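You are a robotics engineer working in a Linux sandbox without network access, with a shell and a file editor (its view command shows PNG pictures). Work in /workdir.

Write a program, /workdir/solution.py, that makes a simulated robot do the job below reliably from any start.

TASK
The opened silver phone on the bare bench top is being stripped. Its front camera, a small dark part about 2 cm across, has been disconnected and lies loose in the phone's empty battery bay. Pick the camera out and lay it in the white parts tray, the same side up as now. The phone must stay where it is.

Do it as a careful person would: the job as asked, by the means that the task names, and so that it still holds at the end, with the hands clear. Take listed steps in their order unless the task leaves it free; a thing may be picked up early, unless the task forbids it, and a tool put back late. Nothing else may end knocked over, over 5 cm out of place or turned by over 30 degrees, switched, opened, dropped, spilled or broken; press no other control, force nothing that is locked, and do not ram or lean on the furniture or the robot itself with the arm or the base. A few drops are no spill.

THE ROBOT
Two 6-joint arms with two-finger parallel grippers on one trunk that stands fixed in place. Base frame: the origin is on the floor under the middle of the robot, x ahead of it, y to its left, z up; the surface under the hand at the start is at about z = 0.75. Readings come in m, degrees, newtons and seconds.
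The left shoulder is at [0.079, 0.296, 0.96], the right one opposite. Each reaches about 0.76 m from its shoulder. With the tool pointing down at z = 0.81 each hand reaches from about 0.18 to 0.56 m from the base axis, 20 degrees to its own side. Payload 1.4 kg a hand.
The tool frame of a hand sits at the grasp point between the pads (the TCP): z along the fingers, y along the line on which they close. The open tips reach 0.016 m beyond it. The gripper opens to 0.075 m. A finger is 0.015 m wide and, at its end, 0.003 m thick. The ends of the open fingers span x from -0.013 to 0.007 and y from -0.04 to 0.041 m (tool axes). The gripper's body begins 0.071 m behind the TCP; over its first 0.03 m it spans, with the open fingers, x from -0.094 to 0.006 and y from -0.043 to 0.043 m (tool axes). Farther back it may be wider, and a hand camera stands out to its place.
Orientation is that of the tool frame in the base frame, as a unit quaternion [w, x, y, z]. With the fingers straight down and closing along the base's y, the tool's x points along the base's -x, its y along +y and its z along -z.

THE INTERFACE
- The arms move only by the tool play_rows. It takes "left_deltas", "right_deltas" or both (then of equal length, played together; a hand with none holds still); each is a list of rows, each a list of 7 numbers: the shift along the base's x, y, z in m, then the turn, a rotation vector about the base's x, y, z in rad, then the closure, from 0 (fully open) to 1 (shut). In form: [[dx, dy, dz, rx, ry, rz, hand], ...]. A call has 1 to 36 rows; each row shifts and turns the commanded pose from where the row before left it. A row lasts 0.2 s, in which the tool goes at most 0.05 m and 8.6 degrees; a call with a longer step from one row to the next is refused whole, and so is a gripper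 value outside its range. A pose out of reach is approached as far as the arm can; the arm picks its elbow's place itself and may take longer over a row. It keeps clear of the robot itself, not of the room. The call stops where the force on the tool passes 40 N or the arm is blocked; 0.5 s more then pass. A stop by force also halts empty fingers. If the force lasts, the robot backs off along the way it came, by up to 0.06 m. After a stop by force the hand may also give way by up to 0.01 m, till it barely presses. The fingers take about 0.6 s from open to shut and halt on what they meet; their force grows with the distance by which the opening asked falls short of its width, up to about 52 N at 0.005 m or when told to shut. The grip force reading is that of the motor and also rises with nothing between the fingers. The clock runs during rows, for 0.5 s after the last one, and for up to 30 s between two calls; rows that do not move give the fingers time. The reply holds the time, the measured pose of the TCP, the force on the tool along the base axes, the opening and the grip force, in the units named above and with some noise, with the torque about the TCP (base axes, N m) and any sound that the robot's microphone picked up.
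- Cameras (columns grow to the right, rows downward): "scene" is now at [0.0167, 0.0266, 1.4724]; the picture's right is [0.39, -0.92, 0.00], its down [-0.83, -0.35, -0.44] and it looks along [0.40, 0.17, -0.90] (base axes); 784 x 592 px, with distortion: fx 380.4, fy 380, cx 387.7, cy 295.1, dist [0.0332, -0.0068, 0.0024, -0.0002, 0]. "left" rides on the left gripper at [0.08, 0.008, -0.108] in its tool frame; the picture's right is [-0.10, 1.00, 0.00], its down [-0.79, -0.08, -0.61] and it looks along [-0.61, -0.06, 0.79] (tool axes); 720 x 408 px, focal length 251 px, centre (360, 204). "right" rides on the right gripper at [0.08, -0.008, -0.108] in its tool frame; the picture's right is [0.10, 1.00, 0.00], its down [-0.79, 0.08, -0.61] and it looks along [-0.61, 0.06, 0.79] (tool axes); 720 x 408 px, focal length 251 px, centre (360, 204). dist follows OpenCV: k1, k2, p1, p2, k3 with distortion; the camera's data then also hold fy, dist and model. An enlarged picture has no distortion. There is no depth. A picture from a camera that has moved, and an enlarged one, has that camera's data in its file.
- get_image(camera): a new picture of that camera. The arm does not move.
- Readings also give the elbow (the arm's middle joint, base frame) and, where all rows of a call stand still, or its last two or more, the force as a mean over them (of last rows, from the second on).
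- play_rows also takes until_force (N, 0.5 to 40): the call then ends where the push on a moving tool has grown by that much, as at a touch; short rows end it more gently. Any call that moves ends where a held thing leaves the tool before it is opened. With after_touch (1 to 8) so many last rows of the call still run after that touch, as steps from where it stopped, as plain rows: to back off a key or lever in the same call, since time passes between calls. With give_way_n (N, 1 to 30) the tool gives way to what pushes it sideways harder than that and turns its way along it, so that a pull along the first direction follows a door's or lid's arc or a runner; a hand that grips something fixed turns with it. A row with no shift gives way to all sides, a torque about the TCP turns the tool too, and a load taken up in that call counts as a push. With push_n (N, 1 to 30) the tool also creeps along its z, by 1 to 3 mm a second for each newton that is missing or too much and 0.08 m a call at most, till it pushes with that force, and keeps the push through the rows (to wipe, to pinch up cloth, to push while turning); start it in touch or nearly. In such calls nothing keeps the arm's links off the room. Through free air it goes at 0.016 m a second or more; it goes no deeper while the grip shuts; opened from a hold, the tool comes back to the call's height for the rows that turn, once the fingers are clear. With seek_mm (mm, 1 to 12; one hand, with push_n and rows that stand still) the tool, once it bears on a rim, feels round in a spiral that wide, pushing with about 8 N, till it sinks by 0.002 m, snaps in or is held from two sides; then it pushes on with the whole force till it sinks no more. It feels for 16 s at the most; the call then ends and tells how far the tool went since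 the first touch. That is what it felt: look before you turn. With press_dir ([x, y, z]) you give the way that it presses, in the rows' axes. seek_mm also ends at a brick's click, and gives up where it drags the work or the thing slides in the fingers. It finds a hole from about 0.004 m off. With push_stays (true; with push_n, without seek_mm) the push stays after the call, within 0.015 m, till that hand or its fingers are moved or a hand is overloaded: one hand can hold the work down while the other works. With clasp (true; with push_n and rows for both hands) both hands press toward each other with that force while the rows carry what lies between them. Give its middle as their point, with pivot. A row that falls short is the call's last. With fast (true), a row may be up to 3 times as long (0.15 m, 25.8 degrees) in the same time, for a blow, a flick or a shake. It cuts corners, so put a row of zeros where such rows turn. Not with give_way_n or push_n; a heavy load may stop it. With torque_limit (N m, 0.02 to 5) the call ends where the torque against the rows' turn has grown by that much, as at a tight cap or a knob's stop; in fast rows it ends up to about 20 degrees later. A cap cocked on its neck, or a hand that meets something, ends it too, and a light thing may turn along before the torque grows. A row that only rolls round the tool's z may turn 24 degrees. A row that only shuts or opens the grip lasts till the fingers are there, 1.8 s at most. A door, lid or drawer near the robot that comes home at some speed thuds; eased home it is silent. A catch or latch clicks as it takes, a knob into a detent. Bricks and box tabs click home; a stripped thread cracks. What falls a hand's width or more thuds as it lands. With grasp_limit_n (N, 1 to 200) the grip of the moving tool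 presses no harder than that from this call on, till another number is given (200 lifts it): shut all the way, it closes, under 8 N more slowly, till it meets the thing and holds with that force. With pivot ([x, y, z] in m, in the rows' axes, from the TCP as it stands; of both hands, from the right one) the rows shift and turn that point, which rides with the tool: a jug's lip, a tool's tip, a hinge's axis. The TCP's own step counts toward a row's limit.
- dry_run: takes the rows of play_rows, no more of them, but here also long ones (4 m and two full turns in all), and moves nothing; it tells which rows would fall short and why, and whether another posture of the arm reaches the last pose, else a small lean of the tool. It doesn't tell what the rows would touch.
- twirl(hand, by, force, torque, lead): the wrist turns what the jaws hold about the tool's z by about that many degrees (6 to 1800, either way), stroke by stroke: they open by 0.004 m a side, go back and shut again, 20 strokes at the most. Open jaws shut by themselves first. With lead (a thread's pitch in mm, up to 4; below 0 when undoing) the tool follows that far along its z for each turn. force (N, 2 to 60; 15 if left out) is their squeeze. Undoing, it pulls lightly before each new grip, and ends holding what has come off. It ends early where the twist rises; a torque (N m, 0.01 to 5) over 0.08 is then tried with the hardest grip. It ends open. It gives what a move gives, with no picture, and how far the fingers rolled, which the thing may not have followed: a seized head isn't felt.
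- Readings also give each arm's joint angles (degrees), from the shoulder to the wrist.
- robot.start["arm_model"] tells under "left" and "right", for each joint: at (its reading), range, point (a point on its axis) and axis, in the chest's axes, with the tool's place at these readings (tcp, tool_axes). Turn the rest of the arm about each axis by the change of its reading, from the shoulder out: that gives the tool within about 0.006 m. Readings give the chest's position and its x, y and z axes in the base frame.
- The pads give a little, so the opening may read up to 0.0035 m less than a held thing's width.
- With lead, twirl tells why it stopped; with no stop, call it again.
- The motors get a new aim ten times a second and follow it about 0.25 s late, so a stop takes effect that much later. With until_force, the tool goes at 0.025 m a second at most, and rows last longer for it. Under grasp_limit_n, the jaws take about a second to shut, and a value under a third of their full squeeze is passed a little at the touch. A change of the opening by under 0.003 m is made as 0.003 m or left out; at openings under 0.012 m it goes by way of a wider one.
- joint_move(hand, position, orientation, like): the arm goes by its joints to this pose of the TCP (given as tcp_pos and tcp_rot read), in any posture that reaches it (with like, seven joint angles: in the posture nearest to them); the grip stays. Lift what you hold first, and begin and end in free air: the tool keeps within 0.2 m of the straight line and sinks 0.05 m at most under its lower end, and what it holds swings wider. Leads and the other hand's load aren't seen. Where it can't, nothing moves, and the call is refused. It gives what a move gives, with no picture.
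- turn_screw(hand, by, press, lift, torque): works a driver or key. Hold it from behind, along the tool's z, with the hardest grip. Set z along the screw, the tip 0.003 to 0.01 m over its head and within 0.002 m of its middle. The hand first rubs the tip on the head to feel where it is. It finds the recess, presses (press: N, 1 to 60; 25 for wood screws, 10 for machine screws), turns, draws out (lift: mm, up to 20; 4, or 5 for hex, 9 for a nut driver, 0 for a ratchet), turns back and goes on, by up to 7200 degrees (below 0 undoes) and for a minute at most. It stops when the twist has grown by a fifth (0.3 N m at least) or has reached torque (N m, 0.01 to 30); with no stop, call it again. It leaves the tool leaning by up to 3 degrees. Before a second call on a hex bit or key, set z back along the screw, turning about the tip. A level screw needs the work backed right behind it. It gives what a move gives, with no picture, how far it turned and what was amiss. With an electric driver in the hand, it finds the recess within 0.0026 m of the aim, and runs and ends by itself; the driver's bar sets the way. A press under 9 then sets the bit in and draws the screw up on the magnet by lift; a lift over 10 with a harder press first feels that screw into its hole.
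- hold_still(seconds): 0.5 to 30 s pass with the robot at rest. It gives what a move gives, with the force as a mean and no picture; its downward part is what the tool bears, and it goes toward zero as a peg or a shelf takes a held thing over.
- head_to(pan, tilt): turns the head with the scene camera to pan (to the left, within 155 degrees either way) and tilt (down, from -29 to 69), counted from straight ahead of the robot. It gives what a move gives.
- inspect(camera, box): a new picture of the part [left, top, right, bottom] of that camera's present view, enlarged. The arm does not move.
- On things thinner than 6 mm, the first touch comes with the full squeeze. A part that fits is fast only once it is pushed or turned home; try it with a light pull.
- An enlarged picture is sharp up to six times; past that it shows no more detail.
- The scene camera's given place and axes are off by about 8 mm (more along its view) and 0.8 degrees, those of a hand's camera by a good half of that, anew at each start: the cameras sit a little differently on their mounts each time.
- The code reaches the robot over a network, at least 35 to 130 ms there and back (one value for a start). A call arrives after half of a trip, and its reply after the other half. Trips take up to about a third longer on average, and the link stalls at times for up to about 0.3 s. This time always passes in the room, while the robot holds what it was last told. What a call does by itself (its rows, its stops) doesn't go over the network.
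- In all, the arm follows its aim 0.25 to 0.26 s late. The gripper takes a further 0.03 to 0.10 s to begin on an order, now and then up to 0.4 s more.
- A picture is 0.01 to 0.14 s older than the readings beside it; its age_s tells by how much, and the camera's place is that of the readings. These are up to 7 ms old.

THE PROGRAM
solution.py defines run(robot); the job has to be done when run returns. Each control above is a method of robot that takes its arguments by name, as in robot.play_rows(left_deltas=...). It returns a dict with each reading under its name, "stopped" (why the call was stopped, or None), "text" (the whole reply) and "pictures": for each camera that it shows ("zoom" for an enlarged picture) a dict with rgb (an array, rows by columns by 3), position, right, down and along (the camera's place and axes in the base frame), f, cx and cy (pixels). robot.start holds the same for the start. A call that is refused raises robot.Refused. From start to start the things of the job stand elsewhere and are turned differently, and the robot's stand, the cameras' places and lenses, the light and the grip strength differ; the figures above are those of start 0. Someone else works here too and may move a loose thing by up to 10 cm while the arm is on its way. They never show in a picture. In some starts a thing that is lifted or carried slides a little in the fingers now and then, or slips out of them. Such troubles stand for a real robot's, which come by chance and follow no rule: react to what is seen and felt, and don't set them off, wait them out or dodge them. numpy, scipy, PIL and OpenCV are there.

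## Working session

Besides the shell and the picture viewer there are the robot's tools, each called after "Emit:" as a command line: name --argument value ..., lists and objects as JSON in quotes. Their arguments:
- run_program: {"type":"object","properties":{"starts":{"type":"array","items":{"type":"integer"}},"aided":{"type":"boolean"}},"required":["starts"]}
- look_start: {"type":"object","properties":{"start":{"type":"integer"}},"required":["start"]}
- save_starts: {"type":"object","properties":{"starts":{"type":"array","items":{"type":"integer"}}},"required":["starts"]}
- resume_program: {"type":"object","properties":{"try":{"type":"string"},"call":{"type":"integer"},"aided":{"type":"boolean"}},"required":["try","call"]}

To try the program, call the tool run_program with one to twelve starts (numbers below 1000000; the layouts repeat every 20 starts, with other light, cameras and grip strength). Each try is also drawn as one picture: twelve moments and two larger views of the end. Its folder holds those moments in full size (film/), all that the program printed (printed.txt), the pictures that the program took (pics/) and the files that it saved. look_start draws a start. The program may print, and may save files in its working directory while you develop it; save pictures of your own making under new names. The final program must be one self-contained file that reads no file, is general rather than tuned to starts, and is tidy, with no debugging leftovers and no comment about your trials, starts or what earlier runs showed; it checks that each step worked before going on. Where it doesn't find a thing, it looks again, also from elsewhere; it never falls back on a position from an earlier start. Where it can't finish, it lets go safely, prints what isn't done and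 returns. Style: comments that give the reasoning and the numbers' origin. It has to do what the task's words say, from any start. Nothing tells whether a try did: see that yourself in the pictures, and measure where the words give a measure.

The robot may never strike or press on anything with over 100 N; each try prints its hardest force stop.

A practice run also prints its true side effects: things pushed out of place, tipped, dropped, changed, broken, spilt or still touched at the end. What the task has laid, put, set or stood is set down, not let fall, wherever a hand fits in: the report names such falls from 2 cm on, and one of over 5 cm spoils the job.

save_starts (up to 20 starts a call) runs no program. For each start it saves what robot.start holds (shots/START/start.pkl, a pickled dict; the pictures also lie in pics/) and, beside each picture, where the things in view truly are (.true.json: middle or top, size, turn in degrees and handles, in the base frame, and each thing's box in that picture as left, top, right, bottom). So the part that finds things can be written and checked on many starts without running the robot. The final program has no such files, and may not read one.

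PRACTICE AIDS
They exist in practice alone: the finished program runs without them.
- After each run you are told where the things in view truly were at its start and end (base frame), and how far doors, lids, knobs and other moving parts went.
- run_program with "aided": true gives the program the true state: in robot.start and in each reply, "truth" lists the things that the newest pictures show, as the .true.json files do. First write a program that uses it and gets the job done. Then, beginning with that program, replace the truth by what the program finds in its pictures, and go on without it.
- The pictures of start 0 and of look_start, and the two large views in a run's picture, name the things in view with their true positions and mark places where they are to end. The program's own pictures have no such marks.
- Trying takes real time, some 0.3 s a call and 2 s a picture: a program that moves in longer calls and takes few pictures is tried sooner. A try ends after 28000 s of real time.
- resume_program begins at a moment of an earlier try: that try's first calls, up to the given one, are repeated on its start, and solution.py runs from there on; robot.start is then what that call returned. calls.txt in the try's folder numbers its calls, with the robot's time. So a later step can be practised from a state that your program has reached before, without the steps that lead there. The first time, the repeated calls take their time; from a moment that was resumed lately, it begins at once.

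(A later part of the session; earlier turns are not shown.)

View /tmp/m.png

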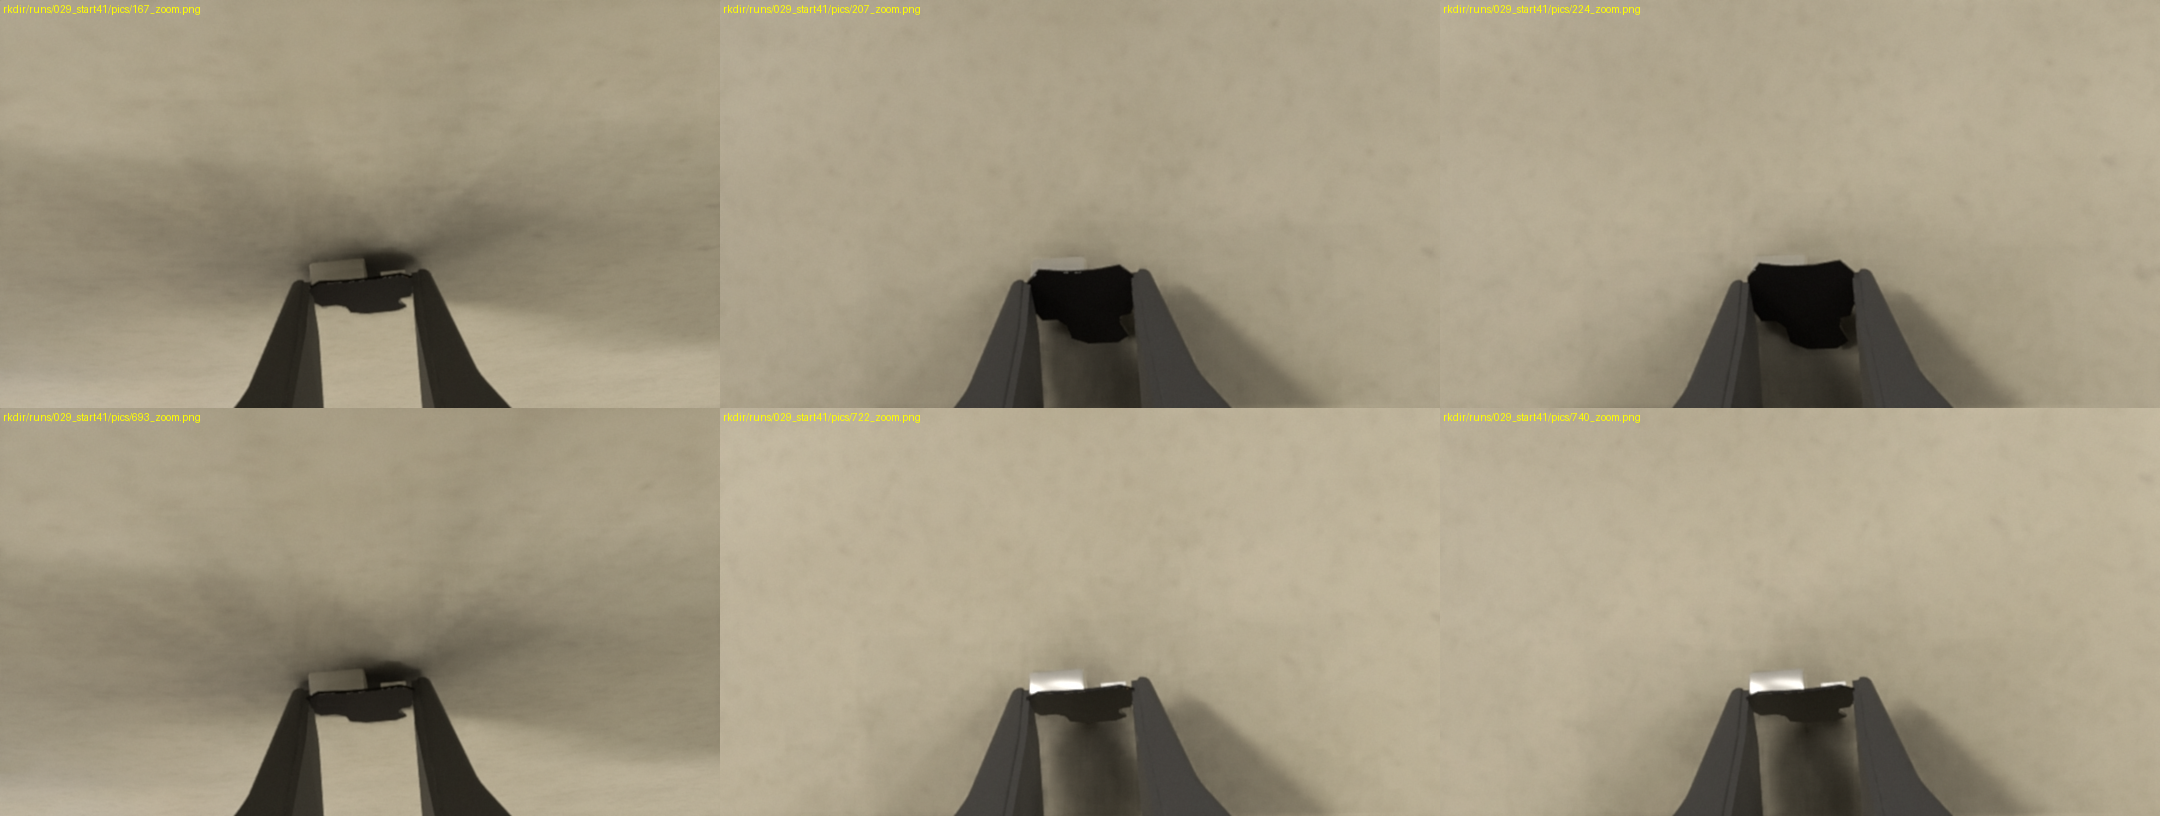

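```bash
cd /workdir && cat build.sh && wc -l src/*.py && cat src/a_vision.py
```

```text
#!/bin/bash
cd /workdir
if [ "$1" = final ]; then cat src/a_vision.py src/b_arm.py src/c_job.py > solution.py; else cat src/a_vision.py src/b_arm.py src/c_job.py src/dev.py $1 > solution.py; fi
python3 -m py_compile solution.py
  401 src/a_vision.py
  173 src/b_arm.py
  295 src/c_job.py
   62 src/dev.py
   37 src/exp1.py
   23 src/exp2.py
   26 src/exp3.py
   16 src/exp4.py
   29 src/exp5.py
 1062 total
"""Lift the loose front camera out of the opened phone and lay it in the white parts tray.

The head camera finds phone, tray and part to about 2 cm.  The arm's readings are off by up to
1 cm and 6 degrees, and the part's cube is only 9 mm wide, so the last approach is steered by
the hand camera, which shows the part and the fingertips together; the height comes from a light
touch.  The job is a loop of look, pick, carry and set down.  It ends when a look with both hands
drawn back shows the part lens up in the tray, so a lost part or a moved tray is one more round.

Lengths are in m and angles in rad unless a name or comment says otherwise.
"""
from collections import namedtuple
from itertools import product

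import cv2
import numpy as np
from scipy.spatial import KDTree
from scipy.spatial.transform import Rotation

MM = 0.001
UP = np.array([0.0, 0.0, 1.0])

# The things, measured in enlarged pictures.  Heights count from the bench top.
BENCH_Z = 0.75                      # given; a touch finds the exact height
PHONE_SIZE = (0.138, 0.067)
PHONE_FLOOR = 1 * MM                # floor of the battery bay
PHONE_DETAIL = 2.8 * MM             # mean height of the chips and screws that pictures are matched by
TRAY_SIZE = (0.140, 0.110)
TRAY_FLOOR = 3 * MM
TRAY_RIM = 14 * MM

# The part in mm, lens up.  Origin under the lens, x away from the connector, y to the left.
FLEX = [(3.0, 5.8), (4.5, 4.8), (5.0, 0.0), (4.8, -3.2), (1.6, -5.0), (0.0, -6.6), (-0.5, -9.9),
        (-3.0, -11.3), (-7.9, -11.3), (-10.1, -9.9), (-9.0, -6.9), (-9.4, -4.8), (-10.9, -4.5),
        (-11.8, -1.8), (-11.8, 3.2), (-10.0, 5.8), (-4.8, 5.0)]
CUBE_SIZE = (8.4, 9.4)
CUBE_HEIGHT = 4.0
LENS_RADIUS = 2.6
CONNECTOR_AT = (-8.3, 0.4)
CONNECTOR_SIZE = (4.0, 8.6)
BOSS_AT = (-3.0, -7.9)

TIP_THICKNESS = 3 * MM
STATED_TIP = np.array([7, 0, 16]) * MM
TIP_PIXEL = (360, 155)
TIP_SIGHT = np.array([-0.077, 0.0, 0.124])
FULL_OPENING = 0.075
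GRIP_FORCE = 12
GRIP_AIM = 0.5 * MM
GRIP_RANGE = (-1 * MM, 4.8 * MM)
FINGER_WIDTH = 15 * MM
GRIP_PLAY = 2.8 * MM
CARRY_HEIGHT = 0.035
TRAY_MARGIN = 0.035
HOVER_HEIGHT = 0.04
TRAIL = 7 * MM
CREEP = 2 * MM
FIRM_PUSH = 8
HAND_PICTURE = (720, 408)
GRIP_TILTS = range(6, 31, 3)
RELEASE_TILTS = range(6, 40, 3)
TIPPING = 27
HEAD_ANGLES = ((0, 58), (-20, 62), (20, 66))
ROUNDS = 8
ARM_RADIUS = 0.04
PARK = np.array([0.26, 0.31, 0.93])
WORK_AREA = np.array([0.45, 0.0]), np.array([0.25, 0.42])

Found = namedtuple("Found", "xy yaw score")
Part = namedtuple("Part", "xy yaw look")
Look = namedtuple("Look", "lens_up rim least_score")
LOOKS = (Look(True, 1.5 * MM, 0.65), Look(True, 0, 0.68), Look(False, 1.5 * MM, 0.72))
Grip = namedtuple("Grip", "turn middle width handicap")
CUBE_GRIP = Grip(0, (0, 0), 9.4 * MM, 0)
WING_AHEAD = Grip(-np.pi / 2, (-3.4, 3.5), 16.8 * MM, 80)
WING_BEHIND = Grip(np.pi / 2, (-3.4, -2.5), 16.8 * MM, 80)
GRIPS = {True: (CUBE_GRIP, WING_AHEAD, WING_BEHIND),
         False: (WING_AHEAD._replace(handicap=0), WING_BEHIND, Grip(0, (-9, -2.9), 17 * MM, 80),
                 Grip(np.pi, (-2, -2.9), 17 * MM, 80))}
FINGER_GAP = 4 * MM
STEEP_TILT = 39
BACK_TILT = -27
LOOSE_GRIP = 2
PIVOT_PUSH = 8
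DRAG = 0.03
TURNING_ROOM = ((0, 0.04), (0.07, 0.05), (0.12, 0.06), (0.16, 0.06))
BOARD_TOP = 5 * MM


# ---------------------------------------------------------------- geometry

def turn(vector):
    return Rotation.from_rotvec(vector).as_matrix()


def turn_between(start, end):
    return Rotation.from_matrix(end @ start.T).as_rotvec()


def flat_turn(yaw):
    return turn(yaw * UP)[:2, :2]


def rectangle(size, middle=(0.0, 0.0)):
    return np.array([(1, 1), (1, -1), (-1, -1), (-1, 1)]) * np.array(size) / 2 + middle


def circle(radius, middle=(0.0, 0.0)):
    angles = np.linspace(0, 2 * np.pi, 24, endpoint=False)
    return radius * np.column_stack([np.cos(angles), np.sin(angles)]) + middle


def margin_inside(xy, box, size):
    """How far a point lies inside a found rectangle; negative outside."""
    local = flat_turn(box.yaw).T @ (xy - box.xy)
    return float(np.min(np.array(size) / 2 - np.abs(local)))


# ---------------------------------------------------------------- pictures

class View:
    """A picture with its camera."""

    def __init__(self, picture):
        self.picture = picture
        self.rgb = np.ascontiguousarray(picture["rgb"])
        self.size = np.array(self.rgb.shape[1::-1])
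        self.position = np.array(picture["position"], float)
        self.axes = np.array([picture[name] for name in ("right", "down", "along")], float)
        self.focal = np.array([picture["f"], picture.get("fy") or picture["f"]])
        self.middle = np.array([picture["cx"], picture["cy"]])
        self.dist = picture.get("dist")

    def turned(self, rotation, pivot):
        """The same picture, its camera turned about a point."""
        view = View(self.picture)
        view.position = pivot + rotation @ (self.position - pivot)
        view.axes = self.axes @ rotation.T
        return view

    def project(self, points):
        local = (points - self.position) @ self.axes.T
        depth = np.maximum(local[..., 2], 1e-3)
        x, y = local[..., 0] / depth, local[..., 1] / depth
        if self.dist is not None:
            k1, k2, p1, p2, k3 = self.dist
            r2 = np.minimum(x * x + y * y, 3.0)     # the polynomial only holds within the picture
            gain = 1 + r2 * (k1 + r2 * (k2 + r2 * k3))
            x, y = (x * gain + 2 * p1 * x * y + p2 * (r2 + 2 * x * x),
                    y * gain + p1 * (r2 + 2 * y * y) + 2 * p2 * x * y)
        return np.stack([x, y], -1) * self.focal + self.middle

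    def rays(self, pixels):
        """Lines of sight; for pictures without distortion."""
        return self.axes[2] + (pixels - self.middle) / self.focal @ self.axes[:2]

    def slope(self, xy, z):
        """Parallax in a plan of height z: how far a point at xy seems shifted per unit it is higher."""
        return (xy - self.position[:2]) / (self.position[2] - z)


def enlarge(robot, camera, size, pixel, zoom):
    """A new picture of the part around a pixel, kept inside the camera's view of this size."""
    half = np.array(size) / (2 * zoom)
    middle = np.clip(pixel, half, size - half)
    box = np.round(np.append(middle - half, middle + half)).astype(int).tolist()
    return View(robot.inspect(camera=camera, box=box)["pictures"]["zoom"])


class Plan:
    """A view redrawn as a map of a level plane: columns follow x, rows follow y."""

    def __init__(self, view, xy, z, half, step):
        counts = np.ceil(np.broadcast_to(half, 2) / step).astype(int)
        self.corner, self.step = xy - counts * step, step
        grid = np.stack(np.meshgrid(*(np.arange(2 * n + 1) for n in counts)), -1)
        places = self.place(grid)
        pixels = view.project(np.dstack([places, np.full(places.shape[:2], z)])) - 0.5
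        self.seen = np.all((pixels >= 0) & (pixels <= view.size - 1), -1)
        # Where the picture is finer than the map, blur it first, so that it does not alias.
        scale = view.focal[0] * step / np.linalg.norm(np.append(xy, z) - view.position)
        source = cv2.GaussianBlur(view.rgb, (0, 0), max(0.35 * scale, 0.3))
        self.rgb = cv2.remap(source, pixels.astype(np.float32), None, cv2.INTER_LINEAR,
                             borderMode=cv2.BORDER_REPLICATE)

    def place(self, pixels):
        return self.corner + np.asarray(pixels) * self.step


def paint(canvas, outline, step, value):
    """Fill an outline that is given about the canvas's middle."""
    pixels = outline / step + canvas.shape[0] // 2
    cv2.fillPoly(canvas, [np.round(pixels * 16).astype(np.int32)], value, cv2.LINE_AA, 4)


def best_fit(plan, scores_at, yaws):
    """The place and turn with the highest score; scores_at(yaw) gives a map of the plan's size."""
    best = Found(None, 0.0, -np.inf)
    for yaw in yaws:
        _, score, _, pixel = cv2.minMaxLoc(scores_at(yaw))
        if score > best.score:
            best = Found(plan.place(pixel), yaw, score)
    return best


def against_bench(plan):
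    """Masks of what is less yellow than the beige bench, and of what is much darker.

    Both are ratios to the plan's median, which is bench, so exposure and colour cast drop out.
    The log of blue over red is higher by 0.12 on the tray and by 0.2 on the phone.
    """
    logs = np.log(cv2.GaussianBlur(plan.rgb.astype(np.float32), (0, 0), 1.0) + 5)
    blueness, brightness = logs[..., 2] - logs[..., 0], logs.mean(-1)
    dark = brightness < np.percentile(brightness[plan.seen], 70) - 0.65
    bench_blueness = np.percentile(blueness[plan.seen & ~dark], 30)
    return blueness > bench_blueness + 0.065, dark


def find_rectangle(plan, evidence, size):
    """The rectangle with most evidence (-1 to 1) inside it and least in a 15 mm band around it."""
    evidence = np.where(plan.seen, evidence, 0).astype(np.float32)
    outer_size = np.array(size) + 0.03
    width = int(np.hypot(*outer_size) / plan.step) | 1

    def scores_at(yaw):
        inner, outer = np.zeros((2, width, width), np.uint8)
        paint(inner, rectangle(size) @ flat_turn(yaw).T, plan.step, 255)
        paint(outer, rectangle(outer_size) @ flat_turn(yaw).T, plan.step, 255)
        band = cv2.subtract(outer, inner)
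        kernel = (inner / inner.sum() - band / band.sum()) / 2
        return cv2.filter2D(evidence, -1, kernel.astype(np.float32), borderType=cv2.BORDER_CONSTANT)

    return best_fit(plan, scores_at, np.radians(np.arange(-90, 90, 3)))


def find_phone(view, xy, half):
    """The phone: a grey rectangle on bare bench, part dark boards and part bright metal."""
    plan = Plan(view, xy, BENCH_Z + PHONE_DETAIL, half, 2 * MM)
    grey, dark = against_bench(plan)
    dark_share = cv2.blur(dark.astype(np.float32), (25, 25))
    mixed = (dark_share > 0.03) & (dark_share < 0.8)
    phone = find_rectangle(plan, np.where(grey, mixed * 1.0, -1.0), PHONE_SIZE)
    return phone if phone.score > 0.6 else None


def find_tray(view, xy, half, arm_points=(), least_score=0.6):
    """The tray: a white rectangle on bare bench.  Dark things and the white arm do not count."""
    z = BENCH_Z + TRAY_RIM / 2
    plan = Plan(view, xy, z, half, 2 * MM)
    places = plan.place(np.stack(np.indices(plan.seen.shape)[::-1], -1))
    for point in arm_points:
        scale = (view.position[2] - z) / (view.position[2] - point[2])
        shadow = view.position + scale * (point - view.position)
        plan.seen &= np.linalg.norm(places - shadow[:2], axis=-1) > scale * ARM_RADIUS
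    grey, dark = against_bench(plan)
    tray = find_rectangle(plan, np.where(grey, 1.0, -1.0) * ~dark, TRAY_SIZE)
    return tray if tray.score > least_score else None


def find_clutter(view):
    """Points of all that is not bare bench and is bigger than the part."""
    plan = Plan(view, WORK_AREA[0], BENCH_Z, WORK_AREA[1] + 0.05, 4 * MM)
    grey, dark = against_bench(plan)
    clutter = cv2.morphologyEx((grey | dark | ~plan.seen).astype(np.uint8), cv2.MORPH_OPEN, np.ones((7, 7)))
    return KDTree(plan.place(np.argwhere(clutter)[:, ::-1]))


def part_points(points, yaw, lens_up):
    """Points of the part (mm) as offsets on the bench; lying on its lens, it shows mirrored."""
    return np.array(points) * (1, 1 if lens_up else -1) @ flat_turn(yaw).T * MM


def draw_part(look, yaw, slope, step):
    """How the part shows in a plan of the floor it lies on: its shades, and the mask that counts."""
    shades = np.full((int(0.036 / step) | 1,) * 2, 200, np.uint8)
    mask = np.zeros_like(shades)
    layers = [(FLEX, 0.3, 0),       # outline, height, shade
              (rectangle(CONNECTOR_SIZE, CONNECTOR_AT), 1.3, 180),
              (rectangle(np.array(CONNECTOR_SIZE) - 1.5, CONNECTOR_AT), 1.3, 0),
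              (circle(1.1, BOSS_AT), 0.8, 160),
              *((rectangle(CUBE_SIZE), height, 130) for height in np.linspace(0.4, CUBE_HEIGHT, 6)),
              (rectangle(CUBE_SIZE), CUBE_HEIGHT, 210),
              (circle(LENS_RADIUS), CUBE_HEIGHT + 0.2, 0)]
    if not look.lens_up:
        layers = [(outline, CUBE_HEIGHT + 0.3 - height, shade) for outline, height, shade in layers[::-1]]
    for outline, height, shade in layers:
        outline = part_points(outline, yaw, look.lens_up) + height * MM * slope
        paint(shades, outline, step, shade)
        paint(mask, outline, step, 255)
    rim = cv2.getStructuringElement(cv2.MORPH_ELLIPSE, (int(2 * look.rim / step) | 1,) * 2)
    return shades.astype(np.float32), (cv2.dilate(mask, rim) > 127).astype(np.float32)


def match_part(view, look, spot, radius, yaws, step):
    """Best normalised correlation with the drawn part.  Logs of the shades tame metal's glints."""
    border = int(0.036 / step) // 2
    plan = Plan(view, spot[:2], spot[2], radius + border * step, step)
    shades = np.log(plan.rgb.mean(-1, dtype=np.float32) + 15)
    shades -= shades.mean()
    slope = view.slope(spot[:2], spot[2])

    def scores_at(yaw):
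        drawn, mask = draw_part(look, yaw, slope, step)
        drawn = mask * (drawn - np.average(drawn, weights=mask))
        mask /= mask.sum()
        spread = cv2.filter2D(shades ** 2, -1, mask) - cv2.filter2D(shades, -1, mask) ** 2
        # The floor under the spread keeps faint stains on a blank surface from scoring.
        scores = cv2.filter2D(shades, -1, drawn) / np.sqrt(
            np.maximum(spread, 0.05) * np.count_nonzero(mask) * np.sum(drawn ** 2))
        return np.pad((scores * plan.seen)[border:-border, border:-border], border)

    return best_fit(plan, scores_at, yaws)


def fit_part(view, look, spot, radius, yaw=0.0, swing=180):
    """The best match within radius of a spot and swing degrees of yaw: first coarsely, then finely."""
    fit = match_part(view, look, spot, radius, yaw + np.radians(np.arange(-swing, swing, 10)), 0.5 * MM)
    return match_part(view, look, np.append(fit.xy, spot[2]), 3 * MM,
                      fit.yaw + np.radians(np.arange(-10, 11, 2)), 0.15 * MM)


def find_part(view, xy, radius):
    """The part in a head picture, in whichever of its looks passes its mark by most."""
    fits = [(fit_part(view, look, np.append(xy, BENCH_Z + PHONE_FLOOR), radius), look) for look in LOOKS]
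    fit, look = max(fits, key=lambda pair: pair[0].score - pair[1].least_score)
    return Part(fit.xy, fit.yaw, look) if fit.score > look.least_score else None


def find_fingertips(view, tcp, rotation, opening):
    """The point midway between the fingertips in the tool frame, as the hand camera sees it.

    The camera sits some mm off its stated place; measuring tips and part from the same wrong
    place cancels that.  The fingers must stand before a light ground.  Their tips give the
    direction, and the known opening gives the distance.
    """
    grey = cv2.GaussianBlur(cv2.cvtColor(view.rgb, cv2.COLOR_RGB2GRAY), (0, 0), 1.0)
    level = 0.6 * np.percentile(grey, 5) + 0.4 * np.percentile(grey, 60)
    patches = cv2.connectedComponents((grey < level).astype(np.uint8))[1]
    rows, columns = np.nonzero(patches)
    patch = patches[rows, columns]
    rays = view.rays(np.column_stack([columns, rows]) + 0.5) @ rotation
    # Angle in the tool's xz plane (it grows toward the tips), and sideways offset per distance.
    angle = np.arctan2(rays[:, 0], rays[:, 2])
    offset = rays[:, 1] / np.hypot(rays[:, 0], rays[:, 2])
    eye = (view.position - tcp) @ rotation
    stated = STATED_TIP - eye
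    distance, stated_angle = np.hypot(stated[0], stated[2]), np.arctan2(stated[0], stated[2])
    tips = []
    for side in (-1, 1):
        near = ((np.abs(offset * distance - stated[1] - side * opening / 2) < 0.018)
                & (np.abs(angle - stated_angle) * distance < 0.018))
        if near.sum() < 100:
            return None
        near &= patch == np.bincount(patch[near]).argmax()      # the finger, not a shadow beside it
        end = np.sort(angle[near])[-3]
        last = near & (angle > end - 1 * MM / distance)
        if np.ptp(offset[last]) * distance > 2 * TIP_THICKNESS:
            return None
        tips.append((end, offset[last].mean()))
    (end_a, offset_a), (end_b, offset_b) = tips
    measured = (opening + TIP_THICKNESS) / (offset_b - offset_a)
    if abs(end_a - end_b) * distance > 2 * MM or abs(measured - distance) > 0.015:
        return None
    end = (end_a + end_b) / 2
    return eye + measured * np.array([np.sin(end), (offset_a + offset_b) / 2, np.cos(end)])


def phone_features(view, xy, half):
    """SIFT features in a plan of the phone: their places and their descriptors."""
    plan = Plan(view, xy, BENCH_Z + PHONE_DETAIL, half, 0.3 * MM)
    points, descriptors = cv2.SIFT_create(contrastThreshold=0.03).detectAndCompute(
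        cv2.cvtColor(plan.rgb, cv2.COLOR_RGB2GRAY), plan.seen.astype(np.uint8))
    return plan.place(np.reshape([point.pt for point in points], (-1, 2))), descriptors


def locate_camera(view, phone, features):
    """A hand camera's true turn (as a correction of the read one) and place, from the phone.

    features are the phone's as the head camera saw them; the result is in that camera's frame.
    """
    known, known_descriptors = features
    places, descriptors = phone_features(view, phone.xy, 0.11)
    if min(len(places), len(known)) < 20:
        return None
    pairs = np.array([(best.queryIdx, best.trainIdx) for best, second
                      in cv2.BFMatcher().knnMatch(known_descriptors, descriptors, k=2)
                      if best.distance < 0.8 * second.distance])
    if len(pairs) < 20:
        return None
    known, places = known[pairs[:, 0]], places[pairs[:, 1]]
    _, agree = cv2.findHomography(known, places, cv2.RANSAC, 1.2 * MM)
    if agree is None or agree.sum() < 20:
        return None
    known, places = (np.insert(points[agree.ravel() > 0], 2, BENCH_Z + PHONE_DETAIL, axis=1)
                     for points in (known, places))
    _, vector, shift = cv2.solvePnP(
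        known, (view.project(places) - view.middle) / view.focal, np.eye(3), None,
        cv2.Rodrigues(view.axes)[0], -view.axes @ view.position[:, None], True)
    axes = turn(vector.ravel())
    if np.linalg.norm(turn_between(view.axes, axes)) > np.radians(12):      # twice the stated error
        return None
    return axes.T @ view.axes, -axes.T @ shift.ravel()
```

```bash
cd /workdir && cat src/b_arm.py && cat src/dev.py
```

```text
# ---------------------------------------------------------------- arms

class Setback(Exception):
    """A step did not work.  The job draws back, looks again and begins a new round."""


def attitude(yaw, tilt):
    """Fingers down and closing across the heading yaw; the tilt, in degrees, points them ahead."""
    return turn(yaw * UP) @ turn([0, -np.radians(tilt), 0]) @ np.diag([-1.0, 1.0, -1.0])


def heading(direction):
    return np.arctan2(direction[1], direction[0])


class Linkage:
    """An arm's joints as the robot states them, to plan reach and to know where the links are."""

    def __init__(self, start, hand):
        model = start["arm_model"][hand]
        chest, origin = np.array(start["chest axes"]), np.array(start["chest position"])
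        self.real_joints = np.any(model["axis"], axis=1)
        self.joints = np.radians(model["at"])[self.real_joints]
        self.limits = np.radians(model["range"])[self.real_joints]
        self.points = np.array(model["point"])[self.real_joints] @ chest + origin
        self.axes = np.array(model["axis"])[self.real_joints] @ chest
        self.tcp = np.array(model["tcp"]) @ chest + origin
        self.rotation = Rotation.from_matrix((model["tool_axes"] @ chest).T).as_matrix()

    def pose(self, joints):
        """The TCP, the tool's rotation, and a point and the direction of each joint's axis."""
        rotation, shift, points, axes = np.eye(3), np.zeros(3), [], []
        steps = turn(self.axes * (joints - self.joints)[:, None])
        for point, axis, step in zip(self.points, self.axes, steps):
            points.append(rotation @ point + shift)
            axes.append(rotation @ axis)
            shift, rotation = shift + rotation @ (point - step @ point), rotation @ step
        return rotation @ self.tcp + shift, rotation @ self.rotation, np.array(points), np.array(axes)

    def reaches(self, tcp, rotation):
        """Whether a pose can be taken, 7 degrees clear of the joints' ends (by Newton's method)."""
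        limits = self.limits + np.radians([7, -7])
        limits[2, 0] = np.radians(25)       # a straighter elbow is too coarse for fine work
        joints = self.joints
        for _ in range(40):
            at, turned, points, axes = self.pose(joints)
            error = np.append(tcp - at, turn_between(turned, rotation))
            if np.abs(error).max() < 1e-4:
                return True
            jacobian = np.hstack([np.cross(axes, at - points), axes])
            step = np.linalg.solve(jacobian @ jacobian.T + 1e-6 * np.eye(6), jacobian @ error)
            joints = np.clip(joints + step * min(1, 0.4 / np.abs(step).max()), *limits.T)
        return False


class Arm:
    """One arm, steered by the point between its fingertips, in the frame of its own readings."""

    def __init__(self, robot, hand):
        self.robot, self.hand = robot, hand
        self.linkage = Linkage(robot.start, hand)
        self.tip_in_tool = STATED_TIP
        self.skew = np.eye(3)           # true attitude = skew @ read attitude
        self.offset = np.zeros(3)       # a place in the readings, less that place by the head camera
        self.closure = 0.0
        self.friction = 1.5             # N; the push that is read while the hand sinks freely
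        self.read(robot.start)
        self.aim = self.tcp, self.rotation

    def read(self, reply):
        w, x, y, z = reply[f"{self.hand}_tcp_rot"]
        self.rotation = Rotation.from_quat([x, y, z, w]).as_matrix()
        self.tcp = np.array(reply[f"{self.hand}_tcp_pos"])
        self.joints = np.radians(reply[f"{self.hand}_joint angles"])[self.linkage.real_joints]
        self.opening = reply[f"{self.hand}_opening"]
        self.push = reply[f"{self.hand}_wrist_force"][2]

    @property
    def tip(self):
        return self.tcp + self.rotation @ self.tip_in_tool

    @property
    def aimed_tip(self):
        return self.aim[0] + self.aim[1] @ self.tip_in_tool

    @property
    def holding(self):
        return self.closure == 1.0 and self.opening > 2 * MM

    def outward(self, xy):
        line = xy - self.linkage.points[0, :2]
        return line / np.linalg.norm(line)

    def can_work(self, spot, rotation):
        """Whether the fingertips reach a spot and the air above it, with 12 mm to spare."""
        spare = 0.012 * self.outward(spot[:2])
        return all(self.linkage.reaches(spot + np.append(spare, rise) - rotation @ self.tip_in_tool, rotation)
                   for rise in (HOVER_HEIGHT, -TRAIL))

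    def outline(self):
        """Points along the arm, from the shoulder to the gripper's body."""
        corners = np.vstack([self.linkage.pose(self.joints)[2], self.tcp - 0.08 * self.rotation[:, 2]])
        return np.linspace(corners[:-1], corners[1:], 8).reshape(-1, 3)

    def play(self, rows, **options):
        for first in range(0, len(rows), 36):
            reply = self.robot.play_rows(**{f"{self.hand}_deltas": rows[first:first + 36]}, **options)
            self.read(reply)
            if reply["stopped"] or "out of reach" in reply["text"]:
                self.aim = self.tcp, self.rotation
                raise Setback(f"the {self.hand} arm: {reply['stopped'] or 'out of reach'}")

    def move(self, tip, rotation, step=0.02):
        """Aim the fingertips at a place, along a straight line.  They trail by up to 1 cm."""
        tcp = tip - rotation @ self.tip_in_tool
        shift, swing = tcp - self.aim[0], turn_between(self.aim[1], rotation)
        count = int(max(np.linalg.norm(shift) / step, np.linalg.norm(swing) / (3.5 * step))) + 1
        self.aim = tcp, rotation
        self.play([[*(np.append(shift, swing) / count).tolist(), self.closure]] * count)

    def creep(self, xy, rise):
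        """One small step up or down that also takes out half of the sideways error from xy."""
        self.move(self.aimed_tip + np.append(0.5 * (xy - self.tip[:2]), rise), self.aim[1])

    def rise(self, height):
        """Straight up, creeping while the tips are between the phone's or the tray's walls."""
        start = self.tip
        self.move(start, self.aim[1], step=0.008)       # no pull is left that could drag the tips
        while self.tip[2] < start[2] + min(height, 0.01):
            self.creep(start[:2], 2 * CREEP if self.tip[2] < start[2] + 1 * MM else CREEP)
        if height > 0.01:
            self.move(self.aimed_tip + (start[2] + height - self.tip[2]) * UP, self.aim[1], step=0.008)

    def lower(self, spot, height):
        """Sink toward a spot till the tips are this high over it (False) or touch something (True).

        The joints' friction alone reads as up to 3 N and can hold the tips for four steps, so a touch
        needs both signs: the tips stay put (three steps are enough at the expected height), and the
        force is well over that of free sinking.  At 0.45 N per mm the push is then 3 to 5 N.
        """
        lowest, stalled = self.tip[2], 0
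        while self.tip[2] > spot[2] + height:
            self.creep(spot[:2], -CREEP)
            stalled += 1
            if self.tip[2] < lowest - 1 * MM:
                lowest, stalled = self.tip[2], 0
                self.friction += 0.3 * (self.push - self.friction)
            stuck = stalled >= (3 if self.tip[2] < spot[2] + 1 * MM else 5)
            if stuck and self.push > self.friction + 2 or self.push > FIRM_PUSH:
                self.move(self.aimed_tip + max(stalled - 2, 1) * CREEP * UP, self.aim[1])    # a light push stays
                return True
        return False

    def touch_down(self, spot):
        if not self.lower(spot, -0.025):
            raise Setback("the fingertips found no surface")

    def open_to(self, opening):
        self.closure = 1 - opening / FULL_OPENING
        self.play([[0] * 6 + [self.closure]] * 2)

    def let_go(self):
        self.open_to(self.opening + 2 * FINGER_GAP)

    def shut(self):
        self.closure = 1.0
        self.play([[0] * 6 + [self.closure]] * 2, grasp_limit_n=GRIP_FORCE)

    def look(self, zoom):
        """The hand camera's picture around the fingertips."""
        return enlarge(self.robot, self.hand, HAND_PICTURE, TIP_PIXEL, zoom)


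# ======== DEV LOGGING (not part of the final program)
import functools as _ft, time as _time, pickle as _pk
_LOG = open("dev.txt", "w") if __name__ != "offline" else None
def _fmt(v):
    if isinstance(v, Found): return "Found(%s %.0f %.2f)" % (_fmt(v.xy), np.degrees(v.yaw), v.score)
    if isinstance(v, Grasp): return "Grasp(%s %.0f %.0f g%.0f)" % (v.arm.hand, np.degrees(v.yaw), v.tilt, np.degrees(v.grip.turn))
    if isinstance(v, Part): return "Part(%s %.0f %s)" % (_fmt(v.xy), np.degrees(v.yaw), LOOKS.index(v.look))
    if isinstance(v, Release): return "Release(%s %.0f %.0f)" % (_fmt(v.spot), np.degrees(v.yaw), v.tilt)
    if isinstance(v, np.ndarray) and v.size <= 3: return str(np.round(v * 1e3, 1).tolist())
    if isinstance(v, np.ndarray) and v.shape == (3, 3): return "R" + str(np.round(np.degrees(turn_between(np.eye(3), v)), 1).tolist())
    if isinstance(v, tuple): return "(" + ", ".join(_fmt(x) for x in v) + ")"
    if isinstance(v, float): return "%.4f" % v
    if isinstance(v, np.ndarray): return "arr%s" % (v.shape,)
    return str(v)[:60]
def _say(*a):
    print(*a, file=_LOG, flush=True)
def _wrap(owner, name, after):
    f = owner[name] if isinstance(owner, dict) else getattr(owner, name)
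    @_ft.wraps(f)
    def g(*a, **k):
        try:
            r = f(*a, **k)
        except Exception as e:
            _say("!!", name, repr(e)); raise
        after(name, a, k, r)
        return r
    if isinstance(owner, dict): owner[name] = g
    else: setattr(owner, name, g)
for _n in ("find_phone", "find_part", "find_tray", "find_fingertips", "locate_camera", "choose_grasp", "bench_release", "room_for_fingers"):
    _wrap(globals(), _n, lambda n, a, k, r: _say("  ", n, _fmt(r)))
_wrap(globals(), "fit_part", lambda n, a, k, r: _say("  ", n, LOOKS.index(a[1]), _fmt(r)))
def _moved(n, a, k, r):
    arm = a[0]
    _say("   move", arm.hand[0], "tip", _fmt(arm.tip), "lead", _fmt(arm.tip - a[1]), "open %.1f" % (arm.opening * 1e3), "Fz", arm._r[arm.hand + "_wrist_force"][2], "t", arm._r["time"])
_wrap(Arm, "move", _moved)
_wrap(Arm, "read", lambda n, a, k, r: setattr(a[0], "_r", a[1]))
for _n in ("shut", "open_to", "touch_down", "rise"):
    _wrap(Arm, _n, lambda n, a, k, r: _say(n, "tip", _fmt(a[0].tip), "open %.1f" % (a[0].opening * 1e3), "grip", a[0]._r[a[0].hand + "_grip_force"]))
_wrap(Job, "sight_part", lambda n, a, k, r: _say(n, "tip-spot", _fmt((a[1].arm.tip - r[0]) @ turn(a[1].yaw * UP)), "yaw %.0f" % np.degrees(r[1]), "offset", _fmt(a[1].arm.offset)))
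for _n in [n for n in dir(Job) if not n.startswith("_") and n not in ("sight_part", "head_view", "head_zoom", "survey")]:
    _wrap(Job, _n, lambda n, a, k, r: _say("==", n, _fmt(r)))
class _Spy:
    def __init__(self, robot): self._robot, self.start, self.Refused, self.n = robot, robot.start, robot.Refused, 0
    def __getattr__(self, name):
        def call(**k):
            r = getattr(self._robot, name)(**k); self.n += 1
            if r.get("stopped"): _say("STOPPED", r["stopped"])
            if name in ("inspect", "get_image"):
                _say("  #%d" % self.n, name, k.get("camera"), " ".join("%s %s %.0f t%s" % (t["name"][-6:], _fmt(np.array(t["centre"])), t["yaw"], t.get("tilt")) for t in r.get("truth", []) if t["name"] in ("front camera", "parts tray") or (t["name"] == "opened phone" and t["centre"][2] < 0.77)))
            return r
        return call
_run = run
def _resumed(robot):
    if "left_tcp_pos" not in robot.start or "right_tcp_pos" not in robot.start:
        robot.start.update({k: v for k, v in robot.hold_still(seconds=0.5).items() if k not in robot.start})
def run(robot):
    _resumed(robot)
    t = _time.process_time()
    try: _run(_Spy(robot))
    finally: _say("cpu %.0f" % (_time.process_time() - t))
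```

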